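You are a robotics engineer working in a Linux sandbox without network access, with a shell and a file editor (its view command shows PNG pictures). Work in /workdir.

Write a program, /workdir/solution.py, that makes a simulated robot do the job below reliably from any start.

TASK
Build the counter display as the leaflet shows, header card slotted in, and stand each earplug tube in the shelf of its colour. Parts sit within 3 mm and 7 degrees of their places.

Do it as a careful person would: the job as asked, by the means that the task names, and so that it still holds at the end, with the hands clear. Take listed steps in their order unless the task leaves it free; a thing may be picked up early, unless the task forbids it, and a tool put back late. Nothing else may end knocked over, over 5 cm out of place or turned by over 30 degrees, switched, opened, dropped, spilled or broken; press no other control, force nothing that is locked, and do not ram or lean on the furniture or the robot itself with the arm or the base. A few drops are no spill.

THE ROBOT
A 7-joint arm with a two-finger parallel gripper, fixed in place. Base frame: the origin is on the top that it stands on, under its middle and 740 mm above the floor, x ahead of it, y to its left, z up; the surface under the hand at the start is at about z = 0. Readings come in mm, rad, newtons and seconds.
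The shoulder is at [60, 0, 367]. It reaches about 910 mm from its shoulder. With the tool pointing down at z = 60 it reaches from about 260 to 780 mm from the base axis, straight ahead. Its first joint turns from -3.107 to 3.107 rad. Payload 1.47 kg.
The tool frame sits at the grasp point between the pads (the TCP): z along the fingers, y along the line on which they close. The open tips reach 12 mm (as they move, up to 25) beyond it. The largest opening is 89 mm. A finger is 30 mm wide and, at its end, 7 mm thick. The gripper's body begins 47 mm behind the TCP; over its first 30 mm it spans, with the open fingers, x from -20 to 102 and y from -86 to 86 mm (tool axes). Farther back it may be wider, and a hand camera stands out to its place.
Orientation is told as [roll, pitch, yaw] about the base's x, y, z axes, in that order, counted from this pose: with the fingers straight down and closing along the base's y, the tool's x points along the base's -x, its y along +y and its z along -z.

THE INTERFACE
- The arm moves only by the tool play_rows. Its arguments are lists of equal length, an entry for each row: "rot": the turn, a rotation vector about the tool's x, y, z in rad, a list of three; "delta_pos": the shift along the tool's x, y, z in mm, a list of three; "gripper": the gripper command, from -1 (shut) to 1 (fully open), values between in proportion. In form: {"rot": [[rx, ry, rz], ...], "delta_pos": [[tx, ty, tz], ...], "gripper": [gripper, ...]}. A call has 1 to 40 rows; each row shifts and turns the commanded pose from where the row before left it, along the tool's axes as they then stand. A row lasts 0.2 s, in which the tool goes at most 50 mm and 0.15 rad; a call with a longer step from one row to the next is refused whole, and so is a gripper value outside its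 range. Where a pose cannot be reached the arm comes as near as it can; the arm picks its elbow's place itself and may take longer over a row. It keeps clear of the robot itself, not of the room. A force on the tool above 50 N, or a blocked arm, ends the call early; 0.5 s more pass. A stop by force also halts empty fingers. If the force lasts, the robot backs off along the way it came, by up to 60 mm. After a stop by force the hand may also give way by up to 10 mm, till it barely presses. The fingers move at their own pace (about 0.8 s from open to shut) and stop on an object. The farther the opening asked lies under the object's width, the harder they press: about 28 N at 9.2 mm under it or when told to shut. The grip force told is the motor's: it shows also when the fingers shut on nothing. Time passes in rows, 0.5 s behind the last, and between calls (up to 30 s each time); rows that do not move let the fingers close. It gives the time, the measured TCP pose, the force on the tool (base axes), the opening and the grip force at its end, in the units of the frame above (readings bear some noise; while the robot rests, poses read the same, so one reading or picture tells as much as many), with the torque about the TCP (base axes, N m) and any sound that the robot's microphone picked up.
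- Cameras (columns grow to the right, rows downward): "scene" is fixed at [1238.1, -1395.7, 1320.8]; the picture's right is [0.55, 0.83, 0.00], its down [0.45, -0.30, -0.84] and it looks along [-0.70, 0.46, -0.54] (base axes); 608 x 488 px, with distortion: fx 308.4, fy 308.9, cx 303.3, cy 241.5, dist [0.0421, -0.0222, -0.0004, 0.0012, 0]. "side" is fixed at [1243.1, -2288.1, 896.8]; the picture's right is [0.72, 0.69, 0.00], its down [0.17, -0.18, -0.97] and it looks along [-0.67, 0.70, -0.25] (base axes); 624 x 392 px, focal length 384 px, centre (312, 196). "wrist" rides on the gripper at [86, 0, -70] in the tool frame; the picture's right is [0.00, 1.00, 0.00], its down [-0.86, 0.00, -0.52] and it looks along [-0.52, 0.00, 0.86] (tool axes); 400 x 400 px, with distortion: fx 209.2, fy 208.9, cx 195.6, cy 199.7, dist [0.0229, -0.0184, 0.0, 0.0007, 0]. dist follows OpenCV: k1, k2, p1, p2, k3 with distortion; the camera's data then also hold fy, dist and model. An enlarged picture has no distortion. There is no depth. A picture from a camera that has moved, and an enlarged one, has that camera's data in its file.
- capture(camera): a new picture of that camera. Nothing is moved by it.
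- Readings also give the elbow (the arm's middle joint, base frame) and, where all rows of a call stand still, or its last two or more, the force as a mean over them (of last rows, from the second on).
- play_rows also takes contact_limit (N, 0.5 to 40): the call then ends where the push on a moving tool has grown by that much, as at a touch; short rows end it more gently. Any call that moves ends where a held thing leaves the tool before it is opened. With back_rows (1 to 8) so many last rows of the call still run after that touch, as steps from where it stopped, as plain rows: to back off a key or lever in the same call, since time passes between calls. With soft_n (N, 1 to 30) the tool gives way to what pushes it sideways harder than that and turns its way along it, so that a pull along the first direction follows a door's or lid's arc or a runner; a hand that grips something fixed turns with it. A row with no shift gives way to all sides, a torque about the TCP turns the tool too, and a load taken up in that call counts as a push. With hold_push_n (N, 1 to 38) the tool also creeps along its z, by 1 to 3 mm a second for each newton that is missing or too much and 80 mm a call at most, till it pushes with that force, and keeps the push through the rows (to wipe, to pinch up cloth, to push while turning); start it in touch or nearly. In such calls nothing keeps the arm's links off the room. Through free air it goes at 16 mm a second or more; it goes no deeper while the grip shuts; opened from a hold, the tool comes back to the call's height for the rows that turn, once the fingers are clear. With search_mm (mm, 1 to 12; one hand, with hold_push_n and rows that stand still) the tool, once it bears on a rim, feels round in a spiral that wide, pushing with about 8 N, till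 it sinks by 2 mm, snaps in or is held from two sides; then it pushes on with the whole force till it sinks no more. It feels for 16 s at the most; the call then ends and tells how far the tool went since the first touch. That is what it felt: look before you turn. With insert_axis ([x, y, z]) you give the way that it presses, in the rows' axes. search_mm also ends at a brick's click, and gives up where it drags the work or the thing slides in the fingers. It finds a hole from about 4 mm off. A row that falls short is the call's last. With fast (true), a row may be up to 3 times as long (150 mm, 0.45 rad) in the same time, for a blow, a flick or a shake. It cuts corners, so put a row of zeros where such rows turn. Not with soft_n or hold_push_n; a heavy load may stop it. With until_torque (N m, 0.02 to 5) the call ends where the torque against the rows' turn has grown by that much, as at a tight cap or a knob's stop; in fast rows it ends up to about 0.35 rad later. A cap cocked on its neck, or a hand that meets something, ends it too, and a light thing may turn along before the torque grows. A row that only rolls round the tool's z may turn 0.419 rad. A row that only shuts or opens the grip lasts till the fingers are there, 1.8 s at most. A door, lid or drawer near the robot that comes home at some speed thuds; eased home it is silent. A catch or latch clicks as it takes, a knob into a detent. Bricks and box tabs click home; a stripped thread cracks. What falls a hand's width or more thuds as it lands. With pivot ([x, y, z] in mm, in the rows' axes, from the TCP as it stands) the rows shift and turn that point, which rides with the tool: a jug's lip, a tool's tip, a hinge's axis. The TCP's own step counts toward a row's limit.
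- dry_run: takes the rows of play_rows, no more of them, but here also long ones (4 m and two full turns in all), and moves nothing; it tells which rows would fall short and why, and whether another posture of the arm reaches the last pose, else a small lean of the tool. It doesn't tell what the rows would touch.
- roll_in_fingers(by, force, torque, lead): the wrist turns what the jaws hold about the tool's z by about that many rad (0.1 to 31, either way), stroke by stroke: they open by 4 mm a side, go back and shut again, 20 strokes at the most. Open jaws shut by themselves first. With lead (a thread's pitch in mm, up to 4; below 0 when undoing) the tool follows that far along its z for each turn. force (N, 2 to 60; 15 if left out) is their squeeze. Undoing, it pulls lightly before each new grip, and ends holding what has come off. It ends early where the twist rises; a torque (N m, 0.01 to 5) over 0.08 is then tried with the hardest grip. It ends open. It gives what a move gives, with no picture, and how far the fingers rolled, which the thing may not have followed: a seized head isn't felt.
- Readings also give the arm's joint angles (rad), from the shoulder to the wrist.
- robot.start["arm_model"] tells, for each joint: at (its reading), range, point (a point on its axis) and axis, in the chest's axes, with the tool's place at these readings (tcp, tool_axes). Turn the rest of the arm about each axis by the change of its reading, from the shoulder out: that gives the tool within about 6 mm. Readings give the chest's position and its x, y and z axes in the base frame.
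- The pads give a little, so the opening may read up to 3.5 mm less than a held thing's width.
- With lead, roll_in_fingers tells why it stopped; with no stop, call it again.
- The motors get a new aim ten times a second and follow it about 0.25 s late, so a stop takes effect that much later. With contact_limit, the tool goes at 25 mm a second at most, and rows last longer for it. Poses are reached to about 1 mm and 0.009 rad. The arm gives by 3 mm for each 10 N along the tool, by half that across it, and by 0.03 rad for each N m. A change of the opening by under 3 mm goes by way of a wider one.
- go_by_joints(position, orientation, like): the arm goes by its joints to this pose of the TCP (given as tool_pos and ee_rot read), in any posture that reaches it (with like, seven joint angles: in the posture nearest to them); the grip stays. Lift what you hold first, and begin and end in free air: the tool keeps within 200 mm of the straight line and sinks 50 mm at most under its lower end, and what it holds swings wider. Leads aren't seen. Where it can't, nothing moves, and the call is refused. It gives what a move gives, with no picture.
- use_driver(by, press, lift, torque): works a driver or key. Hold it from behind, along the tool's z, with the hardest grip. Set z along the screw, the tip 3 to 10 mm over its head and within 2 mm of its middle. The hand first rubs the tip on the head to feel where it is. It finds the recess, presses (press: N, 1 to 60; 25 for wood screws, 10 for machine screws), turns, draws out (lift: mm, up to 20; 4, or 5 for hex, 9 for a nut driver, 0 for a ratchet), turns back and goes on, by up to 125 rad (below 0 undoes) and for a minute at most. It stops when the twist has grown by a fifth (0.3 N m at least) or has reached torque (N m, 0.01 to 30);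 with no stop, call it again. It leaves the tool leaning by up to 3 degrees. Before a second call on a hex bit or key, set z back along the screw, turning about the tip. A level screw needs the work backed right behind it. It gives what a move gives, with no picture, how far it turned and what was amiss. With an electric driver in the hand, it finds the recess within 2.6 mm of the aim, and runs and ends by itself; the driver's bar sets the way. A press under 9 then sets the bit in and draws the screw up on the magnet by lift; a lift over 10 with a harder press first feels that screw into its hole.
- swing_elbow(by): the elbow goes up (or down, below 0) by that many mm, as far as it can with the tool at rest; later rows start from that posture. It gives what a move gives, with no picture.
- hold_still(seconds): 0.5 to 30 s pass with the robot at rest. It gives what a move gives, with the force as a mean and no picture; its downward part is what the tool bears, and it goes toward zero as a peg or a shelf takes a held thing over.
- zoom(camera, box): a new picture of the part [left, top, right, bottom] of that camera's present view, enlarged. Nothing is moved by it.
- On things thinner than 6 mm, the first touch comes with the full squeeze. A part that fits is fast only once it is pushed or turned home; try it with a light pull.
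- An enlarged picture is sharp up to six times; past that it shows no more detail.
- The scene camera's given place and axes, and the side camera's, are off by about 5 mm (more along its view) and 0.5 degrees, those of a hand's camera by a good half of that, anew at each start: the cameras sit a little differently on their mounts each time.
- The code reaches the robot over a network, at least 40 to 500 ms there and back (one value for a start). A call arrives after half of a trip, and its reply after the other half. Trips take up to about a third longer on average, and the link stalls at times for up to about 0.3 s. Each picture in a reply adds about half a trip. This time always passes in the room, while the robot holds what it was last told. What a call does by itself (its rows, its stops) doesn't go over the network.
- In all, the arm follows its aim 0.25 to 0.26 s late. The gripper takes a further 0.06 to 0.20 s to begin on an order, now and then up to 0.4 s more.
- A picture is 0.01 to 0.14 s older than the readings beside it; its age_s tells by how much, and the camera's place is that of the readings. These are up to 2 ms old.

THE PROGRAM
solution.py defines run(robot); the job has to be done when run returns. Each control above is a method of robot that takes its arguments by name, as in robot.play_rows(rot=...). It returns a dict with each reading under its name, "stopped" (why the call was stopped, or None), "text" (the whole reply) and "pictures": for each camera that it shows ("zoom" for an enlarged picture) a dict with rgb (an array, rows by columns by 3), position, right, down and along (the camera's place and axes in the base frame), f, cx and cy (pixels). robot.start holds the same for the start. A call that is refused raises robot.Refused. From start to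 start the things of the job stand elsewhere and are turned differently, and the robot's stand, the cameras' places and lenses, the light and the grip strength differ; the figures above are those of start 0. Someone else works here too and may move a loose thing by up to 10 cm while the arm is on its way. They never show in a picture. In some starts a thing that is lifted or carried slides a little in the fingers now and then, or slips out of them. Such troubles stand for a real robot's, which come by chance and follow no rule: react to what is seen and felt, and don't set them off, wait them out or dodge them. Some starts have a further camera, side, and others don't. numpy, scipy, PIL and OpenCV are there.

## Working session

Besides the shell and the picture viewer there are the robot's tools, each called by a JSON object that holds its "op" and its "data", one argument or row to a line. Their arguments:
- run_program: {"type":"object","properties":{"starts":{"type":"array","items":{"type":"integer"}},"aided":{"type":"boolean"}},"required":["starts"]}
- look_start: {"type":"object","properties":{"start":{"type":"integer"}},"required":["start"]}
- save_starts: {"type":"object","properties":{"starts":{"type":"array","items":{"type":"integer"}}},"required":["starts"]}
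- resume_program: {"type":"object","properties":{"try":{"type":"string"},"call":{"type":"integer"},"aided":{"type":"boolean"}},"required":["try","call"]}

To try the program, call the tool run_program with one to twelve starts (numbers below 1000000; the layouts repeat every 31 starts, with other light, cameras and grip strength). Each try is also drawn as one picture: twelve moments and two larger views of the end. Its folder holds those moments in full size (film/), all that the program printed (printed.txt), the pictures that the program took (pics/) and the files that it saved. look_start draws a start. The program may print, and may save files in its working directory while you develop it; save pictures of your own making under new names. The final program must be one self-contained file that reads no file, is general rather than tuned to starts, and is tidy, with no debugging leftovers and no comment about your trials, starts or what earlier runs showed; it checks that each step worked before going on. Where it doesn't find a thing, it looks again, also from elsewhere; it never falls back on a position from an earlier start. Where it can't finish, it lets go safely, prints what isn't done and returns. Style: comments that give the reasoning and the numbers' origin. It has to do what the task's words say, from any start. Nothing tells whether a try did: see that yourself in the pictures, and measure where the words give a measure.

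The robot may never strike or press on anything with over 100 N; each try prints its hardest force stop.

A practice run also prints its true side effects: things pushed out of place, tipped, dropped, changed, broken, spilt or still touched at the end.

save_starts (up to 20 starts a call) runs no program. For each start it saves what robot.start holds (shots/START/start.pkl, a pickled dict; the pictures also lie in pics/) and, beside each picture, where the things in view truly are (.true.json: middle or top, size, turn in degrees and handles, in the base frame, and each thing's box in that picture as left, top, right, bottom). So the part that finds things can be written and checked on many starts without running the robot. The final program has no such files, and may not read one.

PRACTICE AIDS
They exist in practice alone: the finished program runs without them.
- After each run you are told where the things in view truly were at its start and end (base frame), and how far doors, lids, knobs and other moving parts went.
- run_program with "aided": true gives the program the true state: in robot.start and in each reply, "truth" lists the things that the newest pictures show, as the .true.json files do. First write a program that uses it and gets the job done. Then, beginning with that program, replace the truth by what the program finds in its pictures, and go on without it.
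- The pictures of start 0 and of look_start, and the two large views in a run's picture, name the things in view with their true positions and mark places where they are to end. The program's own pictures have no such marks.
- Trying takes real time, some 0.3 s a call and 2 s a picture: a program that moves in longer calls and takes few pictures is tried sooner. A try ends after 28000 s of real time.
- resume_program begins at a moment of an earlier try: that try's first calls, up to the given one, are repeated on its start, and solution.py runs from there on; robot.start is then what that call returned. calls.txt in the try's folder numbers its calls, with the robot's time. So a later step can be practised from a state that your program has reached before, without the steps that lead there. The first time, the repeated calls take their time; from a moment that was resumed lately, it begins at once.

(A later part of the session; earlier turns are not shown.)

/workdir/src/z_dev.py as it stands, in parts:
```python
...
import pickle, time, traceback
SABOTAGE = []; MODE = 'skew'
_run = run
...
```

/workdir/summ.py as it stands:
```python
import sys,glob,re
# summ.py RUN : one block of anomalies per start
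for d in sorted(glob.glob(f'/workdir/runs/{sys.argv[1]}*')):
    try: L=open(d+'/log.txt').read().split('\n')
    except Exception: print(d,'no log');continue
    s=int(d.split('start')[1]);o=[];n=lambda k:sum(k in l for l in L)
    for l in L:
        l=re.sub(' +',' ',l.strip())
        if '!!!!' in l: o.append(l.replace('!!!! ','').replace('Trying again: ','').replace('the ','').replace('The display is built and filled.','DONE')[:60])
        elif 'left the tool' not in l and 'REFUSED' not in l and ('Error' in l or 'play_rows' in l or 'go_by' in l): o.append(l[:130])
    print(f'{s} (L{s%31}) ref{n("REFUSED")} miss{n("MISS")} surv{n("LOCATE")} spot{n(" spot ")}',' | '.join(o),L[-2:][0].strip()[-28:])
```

```bash
cd /workdir && cat src/i_build.py src/j_run.py
```

```text
# ---------------------------------------------------------------------------
# Handling the parts
# ---------------------------------------------------------------------------
# Where a thing is aimed beside its place, miss after miss: a spiral that leaves no
# point within 3.5 mm farther from an aim than the 1.5 mm that the chamfers take up.
PECKS = np.array([1.2 * np.sqrt(k) * turn(2.4 * k * EZ) @ EX for k in (0, *range(8))])
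# Calibration of the view from the front: it puts the display about this much too near.  Uncorrected,
# side, shelf and tube would each take up their play on the same side, which adds up to nearly 3 mm.
AIM_CORRECTION = 0.7 * EY


class Builder(Scout):
    def __init__(self, robot):
        super().__init__(robot)
        self.grasped = None  # how the held thing sat in the fingers when they closed
        self.aside = False  # whether the held thing is only to be put out of the way
        self.misses = 0     # how often it has not gone into its place
        self.stale = False  # whether something may have moved since the last survey
        self.doubted = []   # points at which a close look did not show what a survey had found

    def look_again(self, thing, frame):
        """The thing's pose from close by, just before the grasp: someone may have moved it."""
        picture, hiding = self.picture(apply(frame, thing.corners)), self.world.hiding(thing)
        random, middle = np.random.default_rng(0), apply(frame, thing.marks.mean(0))
        spread = np.linspace(0, 1, 3000)[:, None]
        turns = spread * random.normal(0, 0.12, (3000, 1)) * EZ
        if isinstance(thing, Tube) and frame[2, 2] > 0.99:  # an upright tube looks the same however it is turned
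            turns *= 0
        guesses = moved(frame, spread * random.normal(0, 14, (3000, 3)) * [1, 1, 0], turns, middle)
        seen = EdgeSearch([picture], thing, hiding).best(guesses, 3.0, FLAT)
        if seen.share > thing.sure and shows_colour([picture], thing, seen, hiding):
            return seen.pose
        if seen.sought < 25 or any(np.linalg.norm(middle - point) < 6 for point in self.doubted):
            return frame
        self.doubted.append(middle)
        thing.lose()
        raise Failed(f"the {thing} is no longer where it was seen")

    def pick(self, thing, grasp, aside):
        """Takes the thing up, unless it turns out to lie so differently that the grasp needs planning anew."""
        arm, hold = self.arm, grasp.hold
        planned = grasp.frame @ grasp.approach
        self.world.failed.append(planned)
        arm.open_to(grasp.opening)
        self.travel(backed(planned))
        # The camera lies between the fingers' planes, so a plate held by its faces shows only its edge.
        thing.pose = grasp.frame if hold.width < 6 else self.look_again(thing, grasp.frame)
        tool = thing.pose @ grasp.approach
        far, turned = gap(tool, planned)
        if far > 3 or turned > 0.08:  # more than the room that a planned grasp leaves
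            self.world.failed.pop()
            return
        arm.jump(backed(tool, 30), arm.joints)
        arm.move(tool, step=5, contact_limit=5)  # 5 N is well above the readings' noise and harms nothing
        reached = gap(arm.tool, tool)[0] < 2.5
        if reached:  # the tips go down as they close: from a wide hold they would press on the table if they missed
            arm.open_to(hold.width - 15 if hold.width > 45 else 0)
        # The pads give, so the opening reads up to 3.5 mm less than the width.
        if not reached or not max(1.5, hold.width - 3.5) < arm.opening < hold.width + (1.5 if hold.square else 5):
            thing.lose()
            arm.open_to(grasp.opening)
            arm.move(backed(tool), step=15)
            raise Failed(f"the fingers did not get hold of the {thing}")
        arm.grip = -1.0
        self.hold = hold._replace(tool=hold.tool @ pose((inv(tool) @ arm.tool)[:3, 3] * [1, 0, 1]))
        self.held, self.grasped, self.aside, self.misses, arm.holding = thing, self.hold, aside, 0, arm.opening
        heights = np.arange(LIFT, 140, 20)
        clear = self.room([raised(arm.aim, h) for h in heights], 3) > 2
        arm.move(raised(arm.aim, heights[clear.argmax()]), step=7)
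        self.world.failed.pop()
        # Whatever leant on it has fallen.
        self.stale |= any(thing.boxes.clearance([thing.pose], other.boxes.at(other.pose), 3)[0] < 2
                          for other in self.world.loose() if other is not thing)

    def drag(self, thing, tool, shift):
        """Bears down on the thing, which follows the tips, and draws it along; the next survey tells how far."""
        arm = self.arm
        self.world.failed.append(tool)
        arm.open_to(0)
        self.travel(raised(tool, LIFT))
        seen = self.look_again(thing, thing.pose)
        if apart(thing, seen, thing.pose) > 4:
            thing.pose = seen
            return
        thing.lose()
        thing.drags += 1
        self.stale = True
        if arm.move(raised(tool, -12), step=3, contact_limit=3):  # the tips may sink into a shelf's middle hole
            arm.play([shifted(arm.aim, share * shift) for share in np.linspace(0, 1, 20)], hold_push_n=6,
                     insert_axis=(-EZ @ arm.aim[:3, :3]).tolist())
        arm.move(raised(arm.aim, LIFT + 12), step=7)

    def note_drop(self):
        """The search for what has slipped out begins under the hand."""
        thing, T, self.held = self.held, self.arm.tool @ inv(self.hold.tool), None
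        thing.pose = raised(T, self.world.height_at(T[:3, 3]) - apply(T, thing.corners)[:, 2].min())
        thing.lose()

    def look_in_hand(self):
        """Measures how the thing sits in the fingers.

        When the grip fails for a moment, the thing falls a little and swings between the pads."""
        thing, tool, random, count = self.held, self.arm.tool, np.random.default_rng(0), 30000
        edgeways = self.hold.width < 6
        if self.arm.opening > self.hold.width + 1.5:  # it has rolled and wedges the fingers apart
            self.hold = self.hold._replace(square=False)
        if edgeways and thing is self.world.card:
            return
        expected, grip, closing = tool @ inv(self.hold.tool), apply(tool, (0, 0, 12)), tool[:3, 1]
        down = unit(closing[2] * closing - EZ)
        # Where the pads grip only a narrow strip, it can also roll about that.
        strip, rolls = (tool[:3, 0], 0.0) if edgeways or isinstance(thing, Tube) else (expected[:3, 0], 1.0)
        swing, roll = random.standard_cauchy((2, count, 1))
        shifts = random.exponential(6, (count, 1)) * down + np.cross(random.laplace(0, 2, (count, 3)), closing)
        guesses = moved(expected, shifts, thing.swing * swing * closing + 0.04 * rolls * roll * strip,
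                        grip + random.normal(0, 7, (count, 3)))
        guesses[0] = expected
        pads = apply(tool, grid((-14, -5, 5, 14), [0], tip_reach(self.hold.width) - np.array([0, 15]))).reshape(-1, 3)

        def unlikeliness(poses):
            motions = poses @ inv(expected)
            turned, shift = np.linalg.norm(turn_of(motions), axis=1), placed(motions, grip[None])[:, 0] - grip
            fall = np.maximum(shift @ down, 0)
            stray = np.linalg.norm(shift - np.outer(fall, down), axis=1) / (1 + 8 * turned)
            outside = np.maximum(thing.boxes.distance(placed(inv(poses), pads)).min((1, 2)), 0)
            # A side that is held edgeways hangs straight under the pads already, and so can't swing far.
            return (3 * np.log1p(turned / 0.03) + edgeways * (turned / 0.12) ** 2 + 1.5 * np.log1p(fall / 2)
                    + 3 * np.log1p(stray ** 2) + (shift @ closing / 0.6) ** 2 + outside ** 2)

        edges, dark = thing.edges, NOTHING
        if edgeways:  # only the short edges across a side's steps tell anything, and none between the fingers
            edges = edges[np.abs(edges[:, 3]) > 0.9] * np.append(np.ones(14), 2).astype(np.float32)
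            dark = Boxes.of((-15, 15, -5, 5, -70, tip_reach(5))).at(tool)
        points = placed(guesses[:12], edges[:, :3]).reshape(-1, 3)
        picture = self.picture(points[(points - grip) @ tool[:3, 0] > 0] if edgeways else points)
        axes = np.column_stack([strip, closing, np.cross(strip, closing)])
        search = EdgeSearch([picture], thing, dark, edges)
        seen = search.best(guesses, 2.0, (1, 0.3, 1, rolls, 1, 0), axes, unlikeliness)
        error = 1.5 if isinstance(thing, Tube) else 2.5  # of the measurement, at the thing's ends
        if apart(thing, seen.pose, expected) > error:
            self.hold = self.hold._replace(tool=inv(seen.pose) @ tool)

    def choose_place(self, final=True):
        """The thing's seat, else a free spot; if it can't be laid down properly, it is lowered as it hangs."""
        thing, world = self.held, self.world
        hanging = lies(thing, TOOL_DOWN @ self.hold.tool[:3, :3].T, 30)
        ways = LIES[type(thing)] + hanging if final else hanging
        seats = world.seats(thing) if final and not self.aside else None
        place, _ = world.best_place(thing, self.hold, seats, lambda: world.spots(thing, ways), world.solids(thing))
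        if place is None:
            raise Failed(f"there is no place for the {thing} as it is held")
        return place

    def put(self, place):
        """Sets the held thing down there, unless it has slid so far that the place has to be chosen anew."""
        arm, thing, world, before = self.arm, self.held, self.world, self.hold.tool
        world.failed.append(place.pose @ before)
        clear = thing.depth + thing.unseen_slide + 12
        # It hovers 8 mm to the front if that keeps it farther from the posts.
        hovers = [shifted(place.pose @ before, world.board[:3, :3] @ (0, y, clear + 18)) for y in (0, -8)]
        self.travel(hovers[(self.room(hovers, 10) + 20 * arm.kinematics.inverse(hovers)[1]).argmax()])
        self.look_in_hand()
        far, turned = gap(before, self.hold.tool)
        if far > 4 or turned > 0.08 or (place.final and not self.hold.square):  # the hand may no longer have room
            world.failed.pop()
            return
        beside = AIM_CORRECTION + PECKS[self.misses % len(PECKS)]
        tool = shifted(place.pose @ self.hold.tool, world.board[:3, :3] @ beside)
        above = raised(tool, clear)
        arm.jump(above, arm.joints)
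        touched = arm.move(raised(tool, -10), step=3, contact_limit=4)  # aimed 10 mm too deep, so that touch ends it
        # If it stops early wherever it is aimed, it may have slid unseen: the inspection will tell.
        within = place.within + thing.unseen_slide * (self.misses >= len(PECKS))
        if within < np.inf and not (touched and -6 < self.press_home(tool) < within):
            if arm.tool[2, 3] < tool[2, 3]:  # it hangs higher than the picture seemed to show
                self.hold = self.grasped
            arm.move(raised(arm.aim, max(0, above[2, 3] + 18 - arm.aim[2, 3])), step=7)
            self.check_display([self.picture()])
            self.misses += 1
            if self.misses % len(PECKS) == 0:
                raise Failed(f"the {thing} did not go into its place")
            world.failed.pop()
            return
        world.failed.pop()
        self.let_go(place.pose)
        if place.final:
            thing.placed = True
            self.inspect(thing)
        else:  # it may roll, turn or topple
            thing.lose()
            thing.put_downs += 1
            self.stale = True

    def set_down_here(self):
        """Where no place can be reached, the held thing is lowered till it touches whatever is under it."""
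        self.arm.move(raised(self.arm.aim, -self.arm.aim[2, 3]), step=5, contact_limit=4)
        self.let_go(self.arm.tool @ inv(self.hold.tool))

    def press_home(self, tool):
        """A push takes the thing over the chamfers.  Tells how far above its place it stays."""
        arm = self.arm
        left = arm.tool[2, 3] - tool[2, 3]
        while left > 1.2:
            arm.play([arm.aim], rest=5, hold_push_n=12, insert_axis=(-EZ @ arm.aim[:3, :3]).tolist())
            arm.play([], rest=1)
            before, left = left, arm.tool[2, 3] - tool[2, 3]
            if before - left < 4.5:  # the arm's own give is 3.6 mm
                break
        return left

    def let_go(self, T):
        """The fingers open as wide as there is room for, and draw back along themselves."""
        arm, thing, width = self.arm, self.held, self.hold.width
        hand = hand_boxes(min(width + SLACKS[0], FULL_OPENING))
        roomy = hand.clearance([raised(arm.aim, 2)], self.world.solids(thing), 3)[0] > 2
        thing.pose, self.held = T, None
        arm.open_to(width + SLACKS[not roomy])
        arm.move(backed(raised(arm.aim, 1), 30), step=8)
        arm.move(backed(arm.aim, BACK_OFF - 30))

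    def check_display(self, pictures):
        """The plinth has play between its corner blocks and the shelves on their tabs: measures them anew."""
        world = self.world
        carried = self.moving_boxes().at(self.arm.tool) if self.held else NOTHING
        self.check_plinth(pictures, world.hiding(self.held) + carried)
        for shelf in world.shelves:
            if shelf.placed:
                seen = EdgeSearch(pictures, shelf, world.hiding(shelf, self.held) + carried).best(shelf.pose, 1.5, FLAT)
                if seen.share > shelf.sure and seen.sought > 200 and apart(shelf, seen.pose, world.seat(shelf)) < 3.5:
                    motion = seen.pose @ inv(shelf.pose)
                    for thing in [shelf] + world.tubes:
                        if thing.placed and thing.colour == shelf.colour:
                            thing.pose = motion @ thing.pose

    def inspect(self, *things):
        """Looks at the display from the front and confirms that these things sit as they should."""
        world = self.world
        self.arm.open_to(FULL_OPENING)
        pictures = self.views(world.board, [((0, -160, 280), (0, 0, 70))],
                              around=apply(world.board, np.vstack([block(-150, 150, -130, 0, 11, 20), (0, 57, 150)])))
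        if not pictures:
            raise Failed("the hand can't get in front of the display")
        self.check_display(pictures)
        for thing in [thing for thing in things if not self.sits(thing)]:
            seat = thing.pose
            self.look_closely(thing)
            if thing.pose is None or apart(thing, thing.pose, seat) > 4:
                thing.placed = False
            else:
                thing.pose = seat
        if amiss := [thing for thing in things if not thing.placed]:
            raise Failed(f"the {amiss[0]} does not sit in its place")

    def sits(self, thing):
        """Whether its edges show at its seat: within the task's 3 mm and the picture's own error."""
        picture = self.picture(apply(thing.pose, thing.corners))
        seen = EdgeSearch([picture], thing, self.world.hiding(thing)).best(thing.pose, 2.0, FLAT)
        return seen.share > 0.55 * thing.sure and apart(thing, seen.pose, thing.pose) < 5


# ---------------------------------------------------------------------------
# The job
# ---------------------------------------------------------------------------
def due(world):
    """The things of the first step that isn't done.  The leaflet's order: sides, shelves from below, card, tubes."""
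    steps = [world.sides, *([part] for part in world.shelves + [world.card]), world.tubes]
    return next(filter(None, ([thing for thing in step if not thing.placed] for step in steps)), [])


def fetch(builder, wanted):
    """Takes up one of these things, or first does what has to be done so that one can be taken and set in."""
    world, known = builder.world, [thing for thing in wanted if thing.pose is not None]
    if not known or (wanted[0] in world.sides and len(known) < len(wanted)):
        raise Failed(f"the {wanted[0]} was not found")
    for thing in world.in_the_way(known[0]) if known[0] in world.parts else ():
        if grasp := world.plan(thing, aside=True):
            return builder.pick(thing, grasp, aside=True)
    for thing in known:
        if grasp := world.plan(thing):
            return builder.pick(thing, grasp, aside=False)
    # Nothing can be grasped as things stand, so the neighbour that is in the way goes first.
    for thing in known:
        near = sorted((other for other in world.loose() if other is not thing),
                      key=lambda other: thing.boxes.at(thing.pose).distance(other.pose[:3, 3]).min())[:4]
        for count, other in enumerate(near, 1):
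            if world.plan(thing, without=near[:count]) and (grasp := world.plan(other, aside=True)):
                return builder.pick(other, grasp, aside=True)
    for thing in known:
        if thing.drags < 4 and (stroke := world.plan_drag(thing)):
            return builder.drag(thing, *stroke)
    for thing in known:
        thing.lose()
    raise Failed(f"there is no way to grasp the {known[0]}")


def build(builder):
    """Takes whichever step is due, so that the work can go on from any state that a trouble leaves."""
    troubles = collections.Counter()
    for _ in range(150):  # the 15 things take two steps each if all goes well
        world = builder.world
        try:
            if not (world and world.parts):
                builder.get_bearings()
            elif builder.held:
                builder.put(builder.choose_place())
            elif builder.stale:
                builder.survey()
                builder.stale = False
            elif wanted := due(world):
                fetch(builder, wanted)
            else:
                return builder.inspect(world.card, *world.tubes)
        except Failed as trouble:
            if isinstance(trouble, Dropped):
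                builder.note_drop()
            builder.stale = builder.stale or not builder.held
            step = sum(thing.placed for thing in world.parts + world.tubes) if world else 0
            troubles[step, str(trouble)] += 1
            if troubles[step, str(trouble)] > 7 or troubles.total() > 35:  # by then every other way has had its turn
                raise
            print(f"Trying again: {trouble}.")
    raise Failed("it took too many attempts")


def give_up(builder):
    """Lays down what is in the hand, takes the hand clear and tells what is left to do."""
    world = builder.world
    steps = [lambda: builder.held and builder.put(builder.choose_place(final=False))] * 4
    steps += [lambda: builder.held and builder.set_down_here(), builder.rise]
    for step in steps:
        try:
            step()
        except (Failed, builder.robot.Refused) as trouble:
            if isinstance(trouble, Dropped):
                builder.note_drop()
            print(f"While clearing the hand: {trouble}.")
    if not (world and world.parts):
        print("Nothing has been built.")
    elif missing := [str(thing) for thing in world.parts + world.tubes if not thing.placed]:
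        print(f"Not in place: {', '.join(missing)}.")
    else:
        print("Everything has been set in, but the last check is missing.")


def run(robot):
    builder = Builder(robot)
    try:
        build(builder)
        print("The display is built and filled.")
    except (Failed, robot.Refused) as trouble:
        print(f"Stopped: {trouble}.")
        give_up(builder)
```

{"op": "run_program", "data": {
  "starts": [249,280,257],
  "aided": true
}}

```text
start 249: the program ran to its end; ended at 510 s after 258 calls; force stops 0; side effects: none; picture: runs/030_start249/film.png
truly, at the start (base frame, mm): stepped side middle [220.0, 130.0, 76.0], turned 0.0 degrees; stepped side middle [300.0, 130.0, 76.0], turned 0.0 degrees; display shelf middle [695.0, 160.0, 19.0], turned 0.0 degrees; earplug tube middle [746.0, -67.0, 27.0], turned 117.0 degrees; display shelf middle [745.0, 227.0, 19.0], turned -12.0 degrees; earplug tube middle [344.0, 111.0, 38.0], turned -80.0 degrees; earplug tube middle [570.0, 245.0, 38.0], turned -97.0 degrees; earplug tube middle [602.0, 233.0, 38.0], turned 1.0 degrees; display shelf middle [843.0, 16.0, 8.0], turned 97.0 degrees; earplug tube middle [625.0, 118.0, 38.0], turned 132.0 degrees; earplug tube middle [199.0, 306.0, 27.0], turned 2.0 degrees; earplug tube middle [424.0, 18.0, 38.0], turned -83.0 degrees; header card middle [260.0, 242.0, 51.0], turned 0.0 degrees; display plinth middle [470.0, 130.0, 19.0], turned 0.0 degrees; display board middle [470.0, 130.0, 12.0], turned 0.0 degrees; display leaflet middle [447.0, 397.0, 133.0], turned 1.0 degrees
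truly, at the end (base frame, mm): stepped side middle [395.0, 130.0, 81.0], turned 0.0 degrees; stepped side middle [545.0, 130.0, 81.0], turned 0.0 degrees; display shelf middle [470.0, 84.0, 47.0], turned 0.0 degrees; earplug tube middle [746.0, -67.0, 27.0], turned 117.0 degrees; earplug tube middle [262.0, 192.0, 38.0], turned -116.0 degrees; display shelf middle [471.0, 122.0, 72.0], turned 0.0 degrees; earplug tube middle [344.0, 111.0, 38.0], turned -80.0 degrees; earplug tube middle [570.0, 245.0, 38.0], turned -97.0 degrees; earplug tube middle [602.0, 233.0, 38.0], turned 1.0 degrees; display shelf middle [470.0, 160.0, 97.0], turned 0.0 degrees; earplug tube middle [625.0, 118.0, 38.0], turned 132.0 degrees; earplug tube middle [199.0, 306.0, 27.0], turned 2.0 degrees; earplug tube middle [424.0, 18.0, 38.0], turned -83.0 degrees; header card middle [260.0, 242.0, 51.0], turned 0.0 degrees; display plinth middle [470.0, 130.0, 19.0], turned 0.0 degrees; display board middle [470.0, 130.0, 12.0], turned 0.0 degrees
CRASH                         ^^^^^^^^^^^^^^^^^^^^^^^^^^^^^^^
RuntimeError: CARD DONE

start 280: the program ran to its end; ended at 546 s after 276 calls; force stops 0; side effects: none; picture: runs/030_start280/film.png
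truly, at the start (base frame, mm): stepped side middle [220.0, 130.0, 76.0], turned 0.0 degrees; stepped side middle [300.0, 130.0, 76.0], turned 0.0 degrees; display shelf middle [695.0, 160.0, 19.0], turned 0.0 degrees; earplug tube middle [746.0, -67.0, 27.0], turned 117.0 degrees; earplug tube middle [183.0, 70.0, 38.0], turned 153.0 degrees; earplug tube middle [262.0, 192.0, 38.0], turned -116.0 degrees; display shelf middle [745.0, 227.0, 19.0], turned -12.0 degrees; earplug tube middle [344.0, 111.0, 38.0], turned -80.0 degrees; earplug tube middle [570.0, 245.0, 38.0], turned -97.0 degrees; earplug tube middle [602.0, 233.0, 38.0], turned 1.0 degrees; display shelf middle [843.0, 16.0, 8.0], turned 97.0 degrees; earplug tube middle [625.0, 118.0, 38.0], turned 132.0 degrees; earplug tube middle [199.0, 306.0, 27.0], turned 2.0 degrees; earplug tube middle [424.0, 18.0, 38.0], turned -83.0 degrees; header card middle [260.0, 242.0, 51.0], turned 0.0 degrees; display leaflet middle [447.0, 397.0, 133.0], turned 1.0 degrees
truly, at the end (base frame, mm): stepped side middle [396.0, 131.0, 81.0], turned 0.0 degrees; stepped side middle [546.0, 130.0, 81.0], turned 0.0 degrees; display shelf middle [471.0, 85.0, 47.0], turned 0.0 degrees; earplug tube middle [746.0, -67.0, 27.0], turned 117.0 degrees; earplug tube middle [183.0, 70.0, 38.0], turned 153.0 degrees; earplug tube middle [262.0, 192.0, 38.0], turned -116.0 degrees; display shelf middle [471.0, 122.0, 72.0], turned 0.0 degrees; earplug tube middle [344.0, 111.0, 38.0], turned -80.0 degrees; earplug tube middle [570.0, 245.0, 38.0], turned -97.0 degrees; earplug tube middle [602.0, 233.0, 38.0], turned 1.0 degrees; display shelf middle [471.0, 160.0, 97.0], turned 180.0 degrees; earplug tube middle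 [625.0, 118.0, 38.0], turned 132.0 degrees; earplug tube middle [199.0, 306.0, 27.0], turned 2.0 degrees; earplug tube middle [424.0, 18.0, 38.0], turned -83.0 degrees; header card middle [260.0, 242.0, 51.0], turned 0.0 degrees; display plinth middle [471.0, 130.0, 19.0], turned 0.0 degrees
CRASH                         ^^^^^^^^^^^^^^^^^^^^^^^^^^^^^^^
RuntimeError: CARD DONE

start 257: the program ran to its end; ended at 535 s after 238 calls; force stops 0; side effects: none; picture: runs/030_start257/film.png
truly, at the start (base frame, mm): stepped side middle [70.0, 280.0, 76.0], turned 0.0 degrees; stepped side middle [150.0, 280.0, 76.0], turned 0.0 degrees; display shelf middle [717.0, 172.0, 8.0], turned 114.0 degrees; earplug tube middle [494.0, 319.0, 38.0], turned 38.0 degrees; earplug tube middle [298.0, 395.0, 38.0], turned -65.0 degrees; display shelf middle [644.0, 373.0, 19.0], turned 36.0 degrees; earplug tube middle [516.0, 282.0, 38.0], turned 14.0 degrees; earplug tube middle [640.0, 145.0, 38.0], turned -44.0 degrees; display shelf middle [545.0, 240.0, 19.0], turned 0.0 degrees; earplug tube middle [555.0, 81.0, 27.0], turned 137.0 degrees; earplug tube middle [601.0, 70.0, 27.0], turned -149.0 degrees; header card middle [110.0, 392.0, 51.0], turned 0.0 degrees; display leaflet middle [279.0, 536.0, 133.0], turned -1.0 degrees; display plinth middle [320.0, 280.0, 19.0], turned 0.0 degrees; display board middle [320.0, 280.0, 12.0], turned 0.0 degrees
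truly, at the end (base frame, mm): stepped side middle [245.0, 280.0, 81.0], turned 0.0 degrees; stepped side middle [396.0, 281.0, 81.0], turned 0.0 degrees; display shelf middle [321.0, 234.0, 47.0], turned -180.0 degrees; earplug tube middle [494.0, 319.0, 38.0], turned 38.0 degrees; earplug tube middle [98.0, 355.0, 38.0], turned 138.0 degrees; earplug tube middle [298.0, 395.0, 38.0], turned -65.0 degrees; display shelf middle [321.0, 272.0, 72.0], turned 0.0 degrees; earplug tube middle [22.0, 337.0, 38.0], turned -91.0 degrees; earplug tube middle [516.0, 282.0, 38.0], turned 14.0 degrees; earplug tube middle [640.0, 145.0, 38.0], turned -44.0 degrees; display shelf middle [320.0, 310.0, 97.0], turned 0.0 degrees; earplug tube middle [555.0, 81.0, 27.0], turned 137.0 degrees; earplug tube middle [199.0, 259.0, 38.0], turned 44.0 degrees; earplug tube middle [601.0, 70.0, 27.0], turned -149.0 degrees; header card middle [110.0, 392.0, 51.0], turned 0.0 degrees; display plinth middle [320.0, 280.0, 19.0], turned 0.0 degrees
CRASH                         ^^^^^^^^^^^^^^^^^^^^^^^^^^^^^^^
RuntimeError: CARD DONE
```

```bash
cd /workdir && grep -A6 DRAG runs/030*/log.txt | cut -c1-260; python3 summ.py 030 | cut -c1-220; cat runs/030*/printed.txt | grep -v '^ ' | head -30
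```

```text
runs/030_start257/log.txt:   224 DRAG red shelf [ 397.8 -107.4    7.5] tilt0 yaw114 tool [ 402.1 -107.4   43.2] tilt23v yaw-0 [25. -0. -0.]
runs/030_start257/log.txt-   249   again #21 0.34/638 [-1.5 -0.   0. ] [err [-0.6 -0.1 -0.5] tilt 0/0]
runs/030_start257/log.txt-   254     push  z -0.1 F [-1.2, 0.0, 5.1]
runs/030_start257/log.txt-   331   close red shelf #32 0.38/2154 [ 423.8 -106.2    7.5] tilt0 yaw-66 [err [ 0.   0.2 -0.5] tilt 0/0]
runs/030_start257/log.txt-   331 LOCATE 8 red shelf [ 423.8 -106.2    7.5] tilt0 yaw-66; green shelf [324.8  93.6  18.5] tilt0 yaw36; blue shelf [225.3 -39.8  18.5] tilt0 yaw-180; blue tube [ 234.7 -198.4   23.5] tilt0 yaw-71; blue tube [ 281.2 -209.7   23.5] 
runs/030_start257/log.txt-   331 PICK red shelf [ 423.8 -106.2    7.5] tilt0 yaw-66 tool [ 423.8 -106.2   27.4] tilt0v yaw-66 cost 0.1 open 47   call 156
runs/030_start257/log.txt-   372   again #33 0.47/540 [ 0.5 -0.3  0. ] [err [ 0.6 -0.2 -0.5] tilt 0/0]
249 (L1) ref0 miss0 surv2 spot3 if MODE in ('plates', 'skew') and all(t.placed for t in s.world.shelves): raise RuntimeError('CARD DONE') | RuntimeError: CARD DONE 10 cpu 238 calls 258 pics 48
257 (L9) ref0 miss0 surv2 spot0 if MODE in ('plates', 'skew') and all(t.placed for t in s.world.shelves): raise RuntimeError('CARD DONE') | RuntimeError: CARD DONE 34 cpu 181 calls 238 pics 45
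280 (L1) ref0 miss0 surv2 spot4 if MODE in ('plates', 'skew') and all(t.placed for t in s.world.shelves): raise RuntimeError('CARD DONE') | RuntimeError: CARD DONE 45 cpu 260 calls 276 pics 52
CRASH                         ^^^^^^^^^^^^^^^^^^^^^^^^^^^^^^^
RuntimeError: CARD DONE

CRASH                         ^^^^^^^^^^^^^^^^^^^^^^^^^^^^^^^
RuntimeError: CARD DONE

CRASH                         ^^^^^^^^^^^^^^^^^^^^^^^^^^^^^^^
RuntimeError: CARD DONE
```

```bash
cd /workdir && sed -i "s/MODE = 'skew'/MODE = ''/" src/z_dev.py && ./build.sh && python3 lint.py; cat src/b_arm.py src/c_boxes.py src/e_parts.py
```

```text
2076 solution.py
undefined []
unused ['__add__']
long []
# ---------------------------------------------------------------------------
# The arm
# ---------------------------------------------------------------------------
FULL_OPENING = 89.0
STRETCH = np.array([0.7] * 6 + [1.6])  # the most that each joint turns in one move by the joints
MAST = (-107.0, 170.0)                 # a pole on the robot's plate, as the cameras show it
WITHOUT_SWING = [0, 1, 3, 4, 5, 6]     # all joints but the one that swings the elbow sideways


def tip_reach(opening):
    """How far the tips stand beyond the TCP: they swing on 55 mm links, from 12 mm to 25 mm."""
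    return np.sqrt(55.0 ** 2 - (opening / 2 - 9.0) ** 2) - 30.0


class Kinematics:
    """The arm's model from robot.start, for many poses at once."""

    def __init__(self, start):
        model, chest = start["arm_model"], np.array(start["chest position"], float)
        self.zero, self.limits = np.array(model["at"]), np.array(model["range"])
        self.points, self.axes = np.array(model["point"]) + chest, unit(np.array(model["axis"]))
        self.tool = pose(np.array(model["tcp"]) + chest,
                         Rotation.from_matrix(np.array(model["tool_axes"]).T).as_matrix())

    def forward(self, q):
        """Tool poses, and each joint's point and axis, for rows of joint angles."""
        R, t = np.tile(np.eye(3), (len(q), 1, 1)), np.zeros((len(q), 3))
        points, axes = [], []
        for i in range(7):
            points.append(R @ self.points[i] + t)
            axes.append(R @ self.axes[i])
            R = R @ turn(np.outer(q[:, i] - self.zero[i], self.axes[i]))
            t = points[-1] - R @ self.points[i]
        T = np.tile(np.eye(4), (len(q), 1, 1))
        T[:, :3, :3], T[:, :3, 3] = R, t
        return T @ self.tool, np.stack(points, 1), np.stack(axes, 1)

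    def inverse(self, T):
        """Joint angles with the elbow up, and whether they reach the poses.

        Joint 3 stays at zero, unless the elbow has to swing because joint 7 is at the end of its range."""
        T = np.reshape(T, (-1, 4, 4))
        wrist = T[:, :3, 3] - 247 * T[:, :3, 2]  # joint 6 lies 247 mm behind the TCP
        bearing = np.arctan2(wrist[:, 1], wrist[:, 0] - self.points[0, 0])
        q = np.tile([0, 0.2, 0, 1.9, 0, 1.0, 0], (len(T), 1))  # the tool pointing down at mid-reach
        q[:, 0] = bearing
        q[:, 6] = bearing - np.arctan2(-T[:, 1, 1], -T[:, 0, 1]) - 1.5 * np.pi
        near = np.linalg.norm(wrist - self.points[1], axis=1) < 730  # that point gets 725 mm from the shoulder at most
        reached = self.solve(T, q, np.flatnonzero(near), WITHOUT_SWING)
        # Where joint 5 has gone half round, the wrist is better bent the other way.
        other = q * [1, 1, 1, 1, 1, -1, 1] - np.outer(np.sign(q[:, 4]), [0, 0, 0, 0, np.pi, 0, np.pi])
        better = self.solve(T, other, np.flatnonzero(np.abs(q[:, 4]) > 1.7), WITHOUT_SWING)
        better &= np.abs(other[:, 4]) < np.abs(q[:, 4])
        q[better], reached[better] = other[better], True
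        q[:, 6] = (q[:, 6] + np.pi) % (2 * np.pi) - np.pi
        end = self.limits[6, 1] - 0.1
        beyond = np.flatnonzero(reached & (np.abs(q[:, 6]) > end))
        q[:, 6] = np.clip(q[:, 6], -end, end)
        reached[beyond] = self.solve(T, q, beyond, [0, 1, 2, 3, 4, 5])[beyond]
        return q, reached & (np.abs(q[:, 2]) < 1.0)

    def strain(self, q):
        """What postures cost in which little is left to correct with, or which the arm may refuse.

        Such are a stretched, folded or swung elbow, a wrist turned far round, and a link near the mast."""
        joints = self.forward(q)[1][:, 1:, :2]
        mast = np.linalg.norm(np.linspace(joints[:, :-1], joints[:, 1:], 6) - MAST, axis=-1).min((0, 2))
        return np.maximum(0, [(0.9 - q[:, 3]) / 2, 1.5 * (q[:, 3] - 3.0), 1.5 * np.abs(q[:, 2]),
                              np.abs(q[:, 4]) - 1.5, (np.abs(q[:, 6]) - 2.7) / 2, (140 - mast) / 10]).sum(0)

    def solve(self, T, q, rows, free):
        """Damped Newton steps on the given rows and joints of q; 300 mm count as 1 rad."""
        reached = np.zeros(len(T), bool)
        for _ in range(30):
            if not len(rows):
                break
            F, points, axes = self.forward(q[rows])
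            miss = np.hstack([(T[rows] - F)[:, :3, 3] / 300,
                              turn_of(T[rows, :3, :3] @ F[:, :3, :3].transpose(0, 2, 1))])
            J = np.concatenate([np.cross(axes, F[:, None, :3, 3] - points) / 300, axes], 2)[:, free]
            step = np.linalg.solve(J @ J.transpose(0, 2, 1) + 2e-4 * np.eye(6), J @ miss[..., None])[..., 0]
            q[np.ix_(rows, free)] += step * np.minimum(1, 0.5 / (np.abs(step).max(1, keepdims=True) + 1e-9))
            q[:, :6] = np.clip(q[:, :6], self.limits[:6, 0] + 0.02, self.limits[:6, 1] - 0.02)
            reached[rows] = np.linalg.norm(miss, axis=1) < 1e-3
            rows = rows[~reached[rows]]
        return reached


class Arm:
    """Moves the tool to poses in the base frame and keeps the newest readings."""

    def __init__(self, robot):
        self.robot, self.reply = robot, robot.start
        self.kinematics = Kinematics(robot.start)
        self.grip = 1.0
        self.holding = None   # the width of the thing in the fingers
        self.aim = self.tool  # the commanded pose, from which rows count

    @property
    def tool(self):
        return pose(self.reply["tool_pos"], Rotation.from_euler("xyz", self.reply["ee_rot"]).as_matrix() @ TOOL_DOWN)

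    @property
    def joints(self):
        return np.array(self.reply["joint angles"], float)

    @property
    def opening(self):
        return self.reply["opening"]

    @property
    def force(self):
        return np.array(self.reply["force"], float)

    def play(self, poses, rest=0, **options):
        """Runs one row for each pose, then `rest` rows that stand still; tells why it stopped early."""
        poses = list(poses) or [self.aim]
        poses += poses[-1:] * rest
        for first in range(0, len(poses), 40):
            part = poses[first:first + 40]
            steps = [inv(A) @ B for A, B in zip([self.aim] + part, part)]
            self.reply = self.robot.play_rows(rot=[turn_of(S).tolist() for S in steps],
                                              delta_pos=[S[:3, 3].tolist() for S in steps],
                                              gripper=[self.grip] * len(steps), **options)
            stopped = self.reply["stopped"]
            far, turned = gap(part[-1], self.tool)
            self.aim = part[-1]
            # Poses are reached to 1 mm and 0.009 rad, so a miss of five times that is a row that fell short.
            if stopped or far > 6 or turned > 0.04 or "hold_push_n" in options:
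                self.aim = self.tool
            self.check_hold()
            if stopped:
                return stopped
        return None

    def steps(self, waypoints, step=40.0):
        """Rows along straight lines, within the 50 mm and 0.15 rad that a row may take."""
        rows, here = [], self.aim
        for there in waypoints:
            far, turned = gap(here, there)
            count = max(1, int(np.ceil(max(far / step, turned / 0.13))))
            rows += [between(here, there, (i + 1) / count) for i in range(count)]
            here = there
        return rows

    def move(self, *waypoints, step=40.0, rest=0, **options):
        return self.play(self.steps(waypoints, step), rest, **options)

    def jump(self, target, like):
        """Goes by the joints: this lands more exactly than rows and undoes any drift of the elbow."""
        like = np.clip(like, *self.kinematics.limits.T)
        try:
            self.reply = self.robot.go_by_joints(
                position=target[:3, 3].tolist(), like=like.tolist(),
                orientation=Rotation.from_matrix(target[:3, :3] @ TOOL_DOWN).as_euler("xyz").tolist())
        except self.robot.Refused as refusal:
            raise NoWay(f"a move by the joints was refused: {refusal}")
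        stopped = self.reply["stopped"]
        self.aim = self.tool if stopped else target
        self.check_hold()
        self.check_arrival(stopped, target)

    def glide(self, *waypoints):
        """Goes along straight lines through free air."""
        self.check_arrival(self.move(*waypoints), waypoints[-1])

    def check_arrival(self, stopped, target):
        if stopped:  # up, away from whatever was met
            self.move(raised(self.aim, 100), contact_limit=10)
            raise Failed(f"a move was stopped: {stopped}")
        if gap(self.tool, target)[0] > 6:
            raise NoWay("the arm fell short of a pose")

    def check_hold(self):
        """Fingers that have lost the thing close all the way."""
        if self.holding and self.opening < 0.4 * self.holding:
            self.holding = None
            raise Dropped("it slipped out of the fingers")

    def open_to(self, opening):
        self.holding = None
        self.grip = float(np.clip(2 * opening / FULL_OPENING - 1, -1, 1))
        self.play([self.aim], rest=2)


# ---------------------------------------------------------------------------
# Solids.  Everything that can be touched or can hide something is a set of boxes.
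# ---------------------------------------------------------------------------
SIGNS = np.array(list(itertools.product((-1.0, 1.0), repeat=3)))


class Boxes:
    def __init__(self, poses, halves):
        self.poses, self.halves = np.reshape(poses, (-1, 4, 4)), np.reshape(halves, (-1, 3))

    @staticmethod
    def of(*spans):
        """From (x0, x1, y0, y1, z0, z1) for each box."""
        spans = np.reshape(spans, (-1, 3, 2)).astype(float)
        return Boxes([pose(s.mean(1)) for s in spans], np.abs(spans[..., 1] - spans[..., 0]) / 2)

    def at(self, T):
        return Boxes(T @ self.poses, self.halves)

    def grown(self, by):
        return Boxes(self.poses, self.halves + by)

    def __add__(self, other):
        return Boxes(np.concatenate([self.poses, other.poses]), np.concatenate([self.halves, other.halves]))

    def corners(self):
        return np.array([apply(T, SIGNS * half) for T, half in zip(self.poses, self.halves)])

    def distance(self, points):
        """From each point to each box; below zero inside."""
        local = np.einsum("nji,...nj->...ni", self.poses[:, :3, :3], points[..., None, :] - self.poses[:, :3, 3])
        over = np.abs(local) - self.halves
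        return np.linalg.norm(np.maximum(over, 0), axis=-1) + np.minimum(over.max(-1), 0)

    def clearance(self, placements, others, enough=30.0):
        """The least gap to the other boxes for each placement of these, by separating axes."""
        poses = np.asarray(placements)[:, None] @ self.poses
        radius = np.linalg.norm(self.halves, axis=1)[:, None]
        k, m, n = np.nonzero(others.distance(poses[..., :3, 3]) - radius < enough)
        A, B = poses[k, m, :3, :3].transpose(0, 2, 1), others.poses[n, :3, :3].transpose(0, 2, 1)
        axes = unit(np.concatenate([A, B, np.cross(A[:, :, None], B[:, None]).reshape(-1, 9, 3)], 1))
        apart = (np.abs(axes @ (poses[k, m, :3, 3] - others.poses[n, :3, 3])[..., None])
                 - np.abs(axes @ A.transpose(0, 2, 1)) @ self.halves[m, :, None]
                 - np.abs(axes @ B.transpose(0, 2, 1)) @ others.halves[n, :, None])[..., 0]
        apart[np.linalg.norm(axes, axis=2) < 0.5] = -np.inf  # parallel edges give no axis
        least = np.full(len(poses), float(enough))
        np.minimum.at(least, k, apart.max(1))
        return least


NOTHING = Boxes([], [])


def finger_boxes(opening):
    """Pads and links in the tool's frame, as measured in the cameras' pictures."""
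    inner, tip = opening / 2, tip_reach(opening)
    return Boxes.of(*[(-half, half, side * inner, side * (inner + thick), tip - low, tip - high)
                      for side in (-1, 1)
                      for half, thick, low, high in ((15.5, 7.5, 0, 39), (9, 15, 8, 40), (14, 20, 38, 53),
                                                     (14, 34, 53, 66), (15, max(42, 68 - inner), 63, 100))])


# The gripper's body, the box at its back, the camera with its stalk, and the wrist.
HAND_BODY = Boxes.of((-27, 27, -53, 53, -47, -85), (-40, 40, -56, 56, -85, -180), (-58, -30, -30, 30, -83, -123),
                     (72, 108, -18, 18, -60, -100), (30, 92, -13, 13, -88, -138), (-46, 46, -46, 46, -180, -295))


def hand_boxes(opening):
    return finger_boxes(opening) + HAND_BODY


# ---------------------------------------------------------------------------
# The parts.  Sizes are measured from close-up pictures of them.  The board's frame has
# its origin on the table under the plinth's middle, x to the right and y to the leaflet.
# ---------------------------------------------------------------------------
COLOURS = ("red", "green", "blue")
BOARD_TOP, PLINTH_TOP, SLOT_FLOOR = 11.0, 27.0, 16.0
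SLOT_X = 75.0                                     # of the plinth's, the shelves' and the card's slots
STEPS = ((-46.0, 24.0), (-8.0, 49.0), (30.0, 74.0))  # a side's tabs (y) and the steps under them (z)
FORK_Y, FORK_FLOOR, NOTCH_TOP = 57.0, 100.0, 22.0
HOLES_X, HOLE_DEPTH, HOLE_RADIUS = (-40.0, 0.0, 40.0), 12.0, 9.8
SHELF_HALF = np.array([90.0, 17.0, 7.5])
TUBE_RADIUS, TUBE_HALF, TUBE_SEAM = 9.0, 23.5, 10.5
SIDE_HOLDERS_X, CARD_HOLDER = (-170.0, -250.0), (-210.0, 112.0)


def block(*span):
    return Boxes.of(span).corners()[0]


def prism(outline, low, high):
    return np.array([(x, y, z) for x, y in outline for z in (low, high)])


def circle(radius, count=24):
    angles = np.arange(count) * 2 * np.pi / count
    return radius * np.column_stack([np.cos(angles), np.sin(angles)])


SHELF_OUTLINE = np.array([circle(3, 12)[(3 * k + i) % 12] + corner * (SHELF_HALF[:2] - 3)
                          for k, corner in enumerate(((1, 1), (-1, 1), (-1, -1), (1, -1))) for i in range(4)])
BOARD = (-340, 340, -140, 140, 0, BOARD_TOP)
RACKS = ((110.5, 321, -126.4, -94, BOARD_TOP, 21.6), (-299.7, -131.2, -126.4, -94, BOARD_TOP, 21.6))
HOLDERS = tuple((x - 12, x + 12, -73, 73, BOARD_TOP, 21) for x in SIDE_HOLDERS_X) + (
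    (-260, -158, 102, 123, BOARD_TOP, 23),)
PLINTH = (-95, 95, -80, 80, BOARD_TOP, PLINTH_TOP)
FITTINGS = Boxes.of(*RACKS, *HOLDERS, PLINTH, (-105, 105, -90, 90, BOARD_TOP, 19))
BOARD_SHAPES = [("warm", block(*BOARD[:4], BOARD_TOP - 0.1, BOARD_TOP))] + [("cold", block(*r)) for r in RACKS]
# The slots' mouths: the plinth's, then the holders'.
SLOTS = Boxes.of(*[(x - 3.7, x + 3.7, -66.3, 66.3, top - 0.6, top - 0.5)
                   for top, places in ((PLINTH_TOP, (-SLOT_X, SLOT_X)), (21, SIDE_HOLDERS_X)) for x in places])
PLINTH_SHAPES = [("brown", block(*PLINTH))] + [("dark", mouth) for mouth in SLOTS.corners()[:2]]
ROBOT_BOXES = (Boxes.of((-150, 139, -134, 217, 0, 104), (8, 112, -52, 52, 104, 430))  # its plate, column and mast
               + Boxes.of((-30, 30, -30, 30, 104, 950)).at(level(*MAST, 0)))
TABLE = Boxes.of((-1500, 1500, -1500, 1500, -100, 0))
WALL = Boxes.of((-900, 900, 390, 490, 0, 1200))  # the hand has no business behind the leaflet

# The leaflet's frame: origin where its sheet, leaning back by 30 degrees, would meet the table.
SHEET = pose(axes=turn(EX * np.pi / 3))
LEAFLET_BOXES = Boxes.of((-211, 211, 4, 306, -8, 0)).at(SHEET) + Boxes.of((-211, 211, 5, 197, 0, 6))
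DRAWINGS = [apply(SHEET, prism(outline, -0.1, 0)) for outline in (
    ((60, 17), (141, 17), (141, 86), (60, 86)),                            # the display from above
    ((-137, 37), (-93, 17), (-64, 39), (-68, 77), (-114, 93), (-121, 68)),  # the finished display
    ((-197, 220), (-140, 197), (-105, 224), (-162, 249)))]                 # the plinth
STEP_DRAWINGS = apply(SHEET, block(-205, 205, 100, 280, -0.1, 0))
DRAWN_ROWS = (31.5, 48.0, 64.5)  # of the three shelves in the view from above, front to back


class Thing:
    """A loose part: its pose is None while it isn't known; `last` is where it was known to be before that.

    boxes, corners, edges: its solid, its convex hull and its edges.
    marks: a few points that tell its poses apart; inside: points that show its colour.
    sway: the lever (mm) with which a turn about each of its axes shows.
    depth: how far it goes down from where it may first touch the display.
    seated_within: how far above its place it may seem when it is in; caught on a rim, it stays higher."""
    swing = 0.06     # by about how much it turns when it slides in the fingers
    steepest = 0.85  # the most that the tool may lean when it sets the thing in
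    sure = 0.3       # the share of its edges that shows when it is there; a wrong place gives half of that
    faint = 0.21     # the same for the small pictures of a survey
    unseen_slide = 0.0

    def __init__(self, colour):
        self.colour, self.pose, self.last, self.placed = colour, None, None, False
        self.put_downs, self.drags = 0, 0

    def lose(self):
        self.last = self.last if self.pose is None else self.pose
        self.pose, self.placed = None, False

    def alike(self, T):
        """The poses that can't be told from T."""
        return T[None]

    def lookalikes(self, T):
        """The poses that only a close look tells from T."""
        return [T]

    def __str__(self):
        return f"{self.colour} {type(self).__name__.lower()}"


class Side(Thing):
    """Origin in the middle of its foot, x across its thickness, y towards the post."""
    boxes = Boxes.of(*[(-2.5, 2.5, y - 19, 65, 0, z) for y, z in STEPS],
                     *[(-2.5, 2.5, y - 8, y + 8, z, z + 14) for y, z in STEPS], (-2.5, 2.5, 49, 65, 74, 130))
    corners = prism(((-65, 0), (65, 0), (65, 130), (49, 130), (-65, 33)), -2.5, 2.5)[:, [2, 0, 1]]
    edges = plate([(-65, 0), (65, 0), (65, 130), (59, 130), (59, 100), (55, 100), (55, 130), (49, 130)] + [
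        (y + dy, z + dz) for y, z in STEPS[::-1]
        for dy, dz in ((19, 0), (8, 0), (8, 12), (6, 14), (-6, 14), (-8, 12), (-8, 0), (-19, 0))],
        2.5, 2.5, np.array([EY, EZ, EX]))
    marks, sway = np.array([(0, -65, 0), (0, 65, 0), (0, 57, 130.0)]), np.array([80, 65, 65])
    inside = np.array([(0, y, z) for y in np.linspace(-55, 55, 8) for z in (8, 30 + 0.5 * y)])
    normal, depth, seated_within, steepest = EX, PLINTH_TOP - SLOT_FLOOR, 4.0, 1.25
    faint = 0.14  # it is wood on wood


class Card(Thing):
    """Origin in the middle of its foot, the print facing -y."""
    boxes = Boxes.of((-95, 95, -1.5, 1.5, 10, 80), (-50, 50, -1.5, 1.5, 0, 10))
    corners = prism(((-95, 10), (-50, 0), (50, 0), (95, 10), (95, 80), (-95, 80)), -1.5, 1.5)[:, [0, 2, 1]]
    edges = plate([(x * way, z) for way in (1, -1) for x, z in (
        (50, 0), (50, 10), (72, 10), (72, 22), (78, 22), (78, 10), (95, 10), (95, 80))[::way]],
        1.5, 4.0, np.array([EX, EZ, -EY]))
    marks, sway = np.array([(-95, 0, 60), (95, 0, 60), (0, 0, 0.0)]), np.array([40, 95, 95])
    inside = grid(np.linspace(-80, 80, 9), [0], (18, 26, 72, 76)).reshape(-1, 3)  # between the lines of print
    normal, depth, seated_within = EY, 40.0, 3.5
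    unseen_slide = 23.0  # the hand's camera sees it edgeways, and can't tell how far down it hangs

    def __str__(self):
        return "header card"


class Shelf(Thing):
    """Origin in its middle, x along it, the holes facing +z."""
    boxes = Boxes([np.eye(4)], [SHELF_HALF])
    corners = prism(SHELF_OUTLINE, -SHELF_HALF[2], SHELF_HALF[2])
    edges = np.vstack([plate(SHELF_OUTLINE, SHELF_HALF[2], 3.0)]
                      + [rim(circle(HOLE_RADIUS) + (x, 0), SHELF_HALF[2] - 1, (90, 90)) for x in HOLES_X])
    marks, sway = np.array([(-90, 0, -10), (90, 0, -10), (0, 0, 20.0)]), np.array([17, 90, 90])
    inside = grid(np.linspace(-86, 86, 9), (-13, 0, 13), [SHELF_HALF[2] - 1]).reshape(-1, 3)
    depth, seated_within = 14.0, 2.5
    length, rests = EX, (0.0, 0.0, 0.0, np.pi / 2)  # its long axis; turns about y in which a search by colour begins

    def alike(self, T):
        return np.array([T, T @ pose(axes=turn(EZ * np.pi))])

    def lookalikes(self, T):
        """A coloured strip may be any of its long faces, level or rolled."""
        return [T @ pose(axes=turn(EX * i * np.pi / 8)) for i in range(16)]


class Tube(Thing):
    """Origin in the middle of its body, z towards the cap with its ring."""
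    boxes = (Boxes([level(0, 0, i * np.pi / 3) for i in range(3)], [(8.5, 4.9, TUBE_HALF)] * 3)  # a hexagon
             + Boxes.of((-4, 4, -4, 4, TUBE_HALF, TUBE_HALF + 7)))
    corners = prism(circle(TUBE_RADIUS), -TUBE_HALF, TUBE_HALF)
    edges = np.vstack([uprights(circle(TUBE_RADIUS), -22.5, 22.2),
                       rim(circle(8.0), -23.5, (-90, -45)), rim(circle(TUBE_RADIUS), -22.5, (-45, 0), (1, 1)),
                       rim(circle(7.5), 23.7, (90, 45)), rim(circle(TUBE_RADIUS), 22.2, (45, 0), (1, 1)),
                       *[rim(circle(TUBE_RADIUS), TUBE_SEAM + z, (0, 0)) for z in (-0.6, 0.6)]])
    marks, sway = np.outer((-TUBE_HALF, TUBE_HALF), EZ), np.array([20, 20, np.inf])
    inside = np.vstack([prism(circle(6.5, 4), -20, 20), prism(circle(6.5, 4), -7, 7), prism([(0, 0)], -14, 14)])
    depth, seated_within, sure, faint, swing = HOLE_DEPTH, 5.0, 0.4, 0.28, 0.25
    length, rests = EZ, (0.0, 0.0, 0.9, np.pi / 2)

    def alike(self, T):
        """Turned about its axis; if it leans or lies, beginning where its y is level."""
        first = np.arctan2(T[2, 1], T[2, 0]) if abs(T[2, 2]) < 0.98 else 0.0
        return np.array([T @ pose(axes=turn(EZ * (first + i * np.pi / 12))) for i in range(24)])

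    def lookalikes(self, T):
        """Its cap may be at either end, but it can't stand on the ring."""
        return [guess for guess in (T, T @ pose(axes=turn(EX * np.pi))) if guess[2, 2] > -0.8]
```

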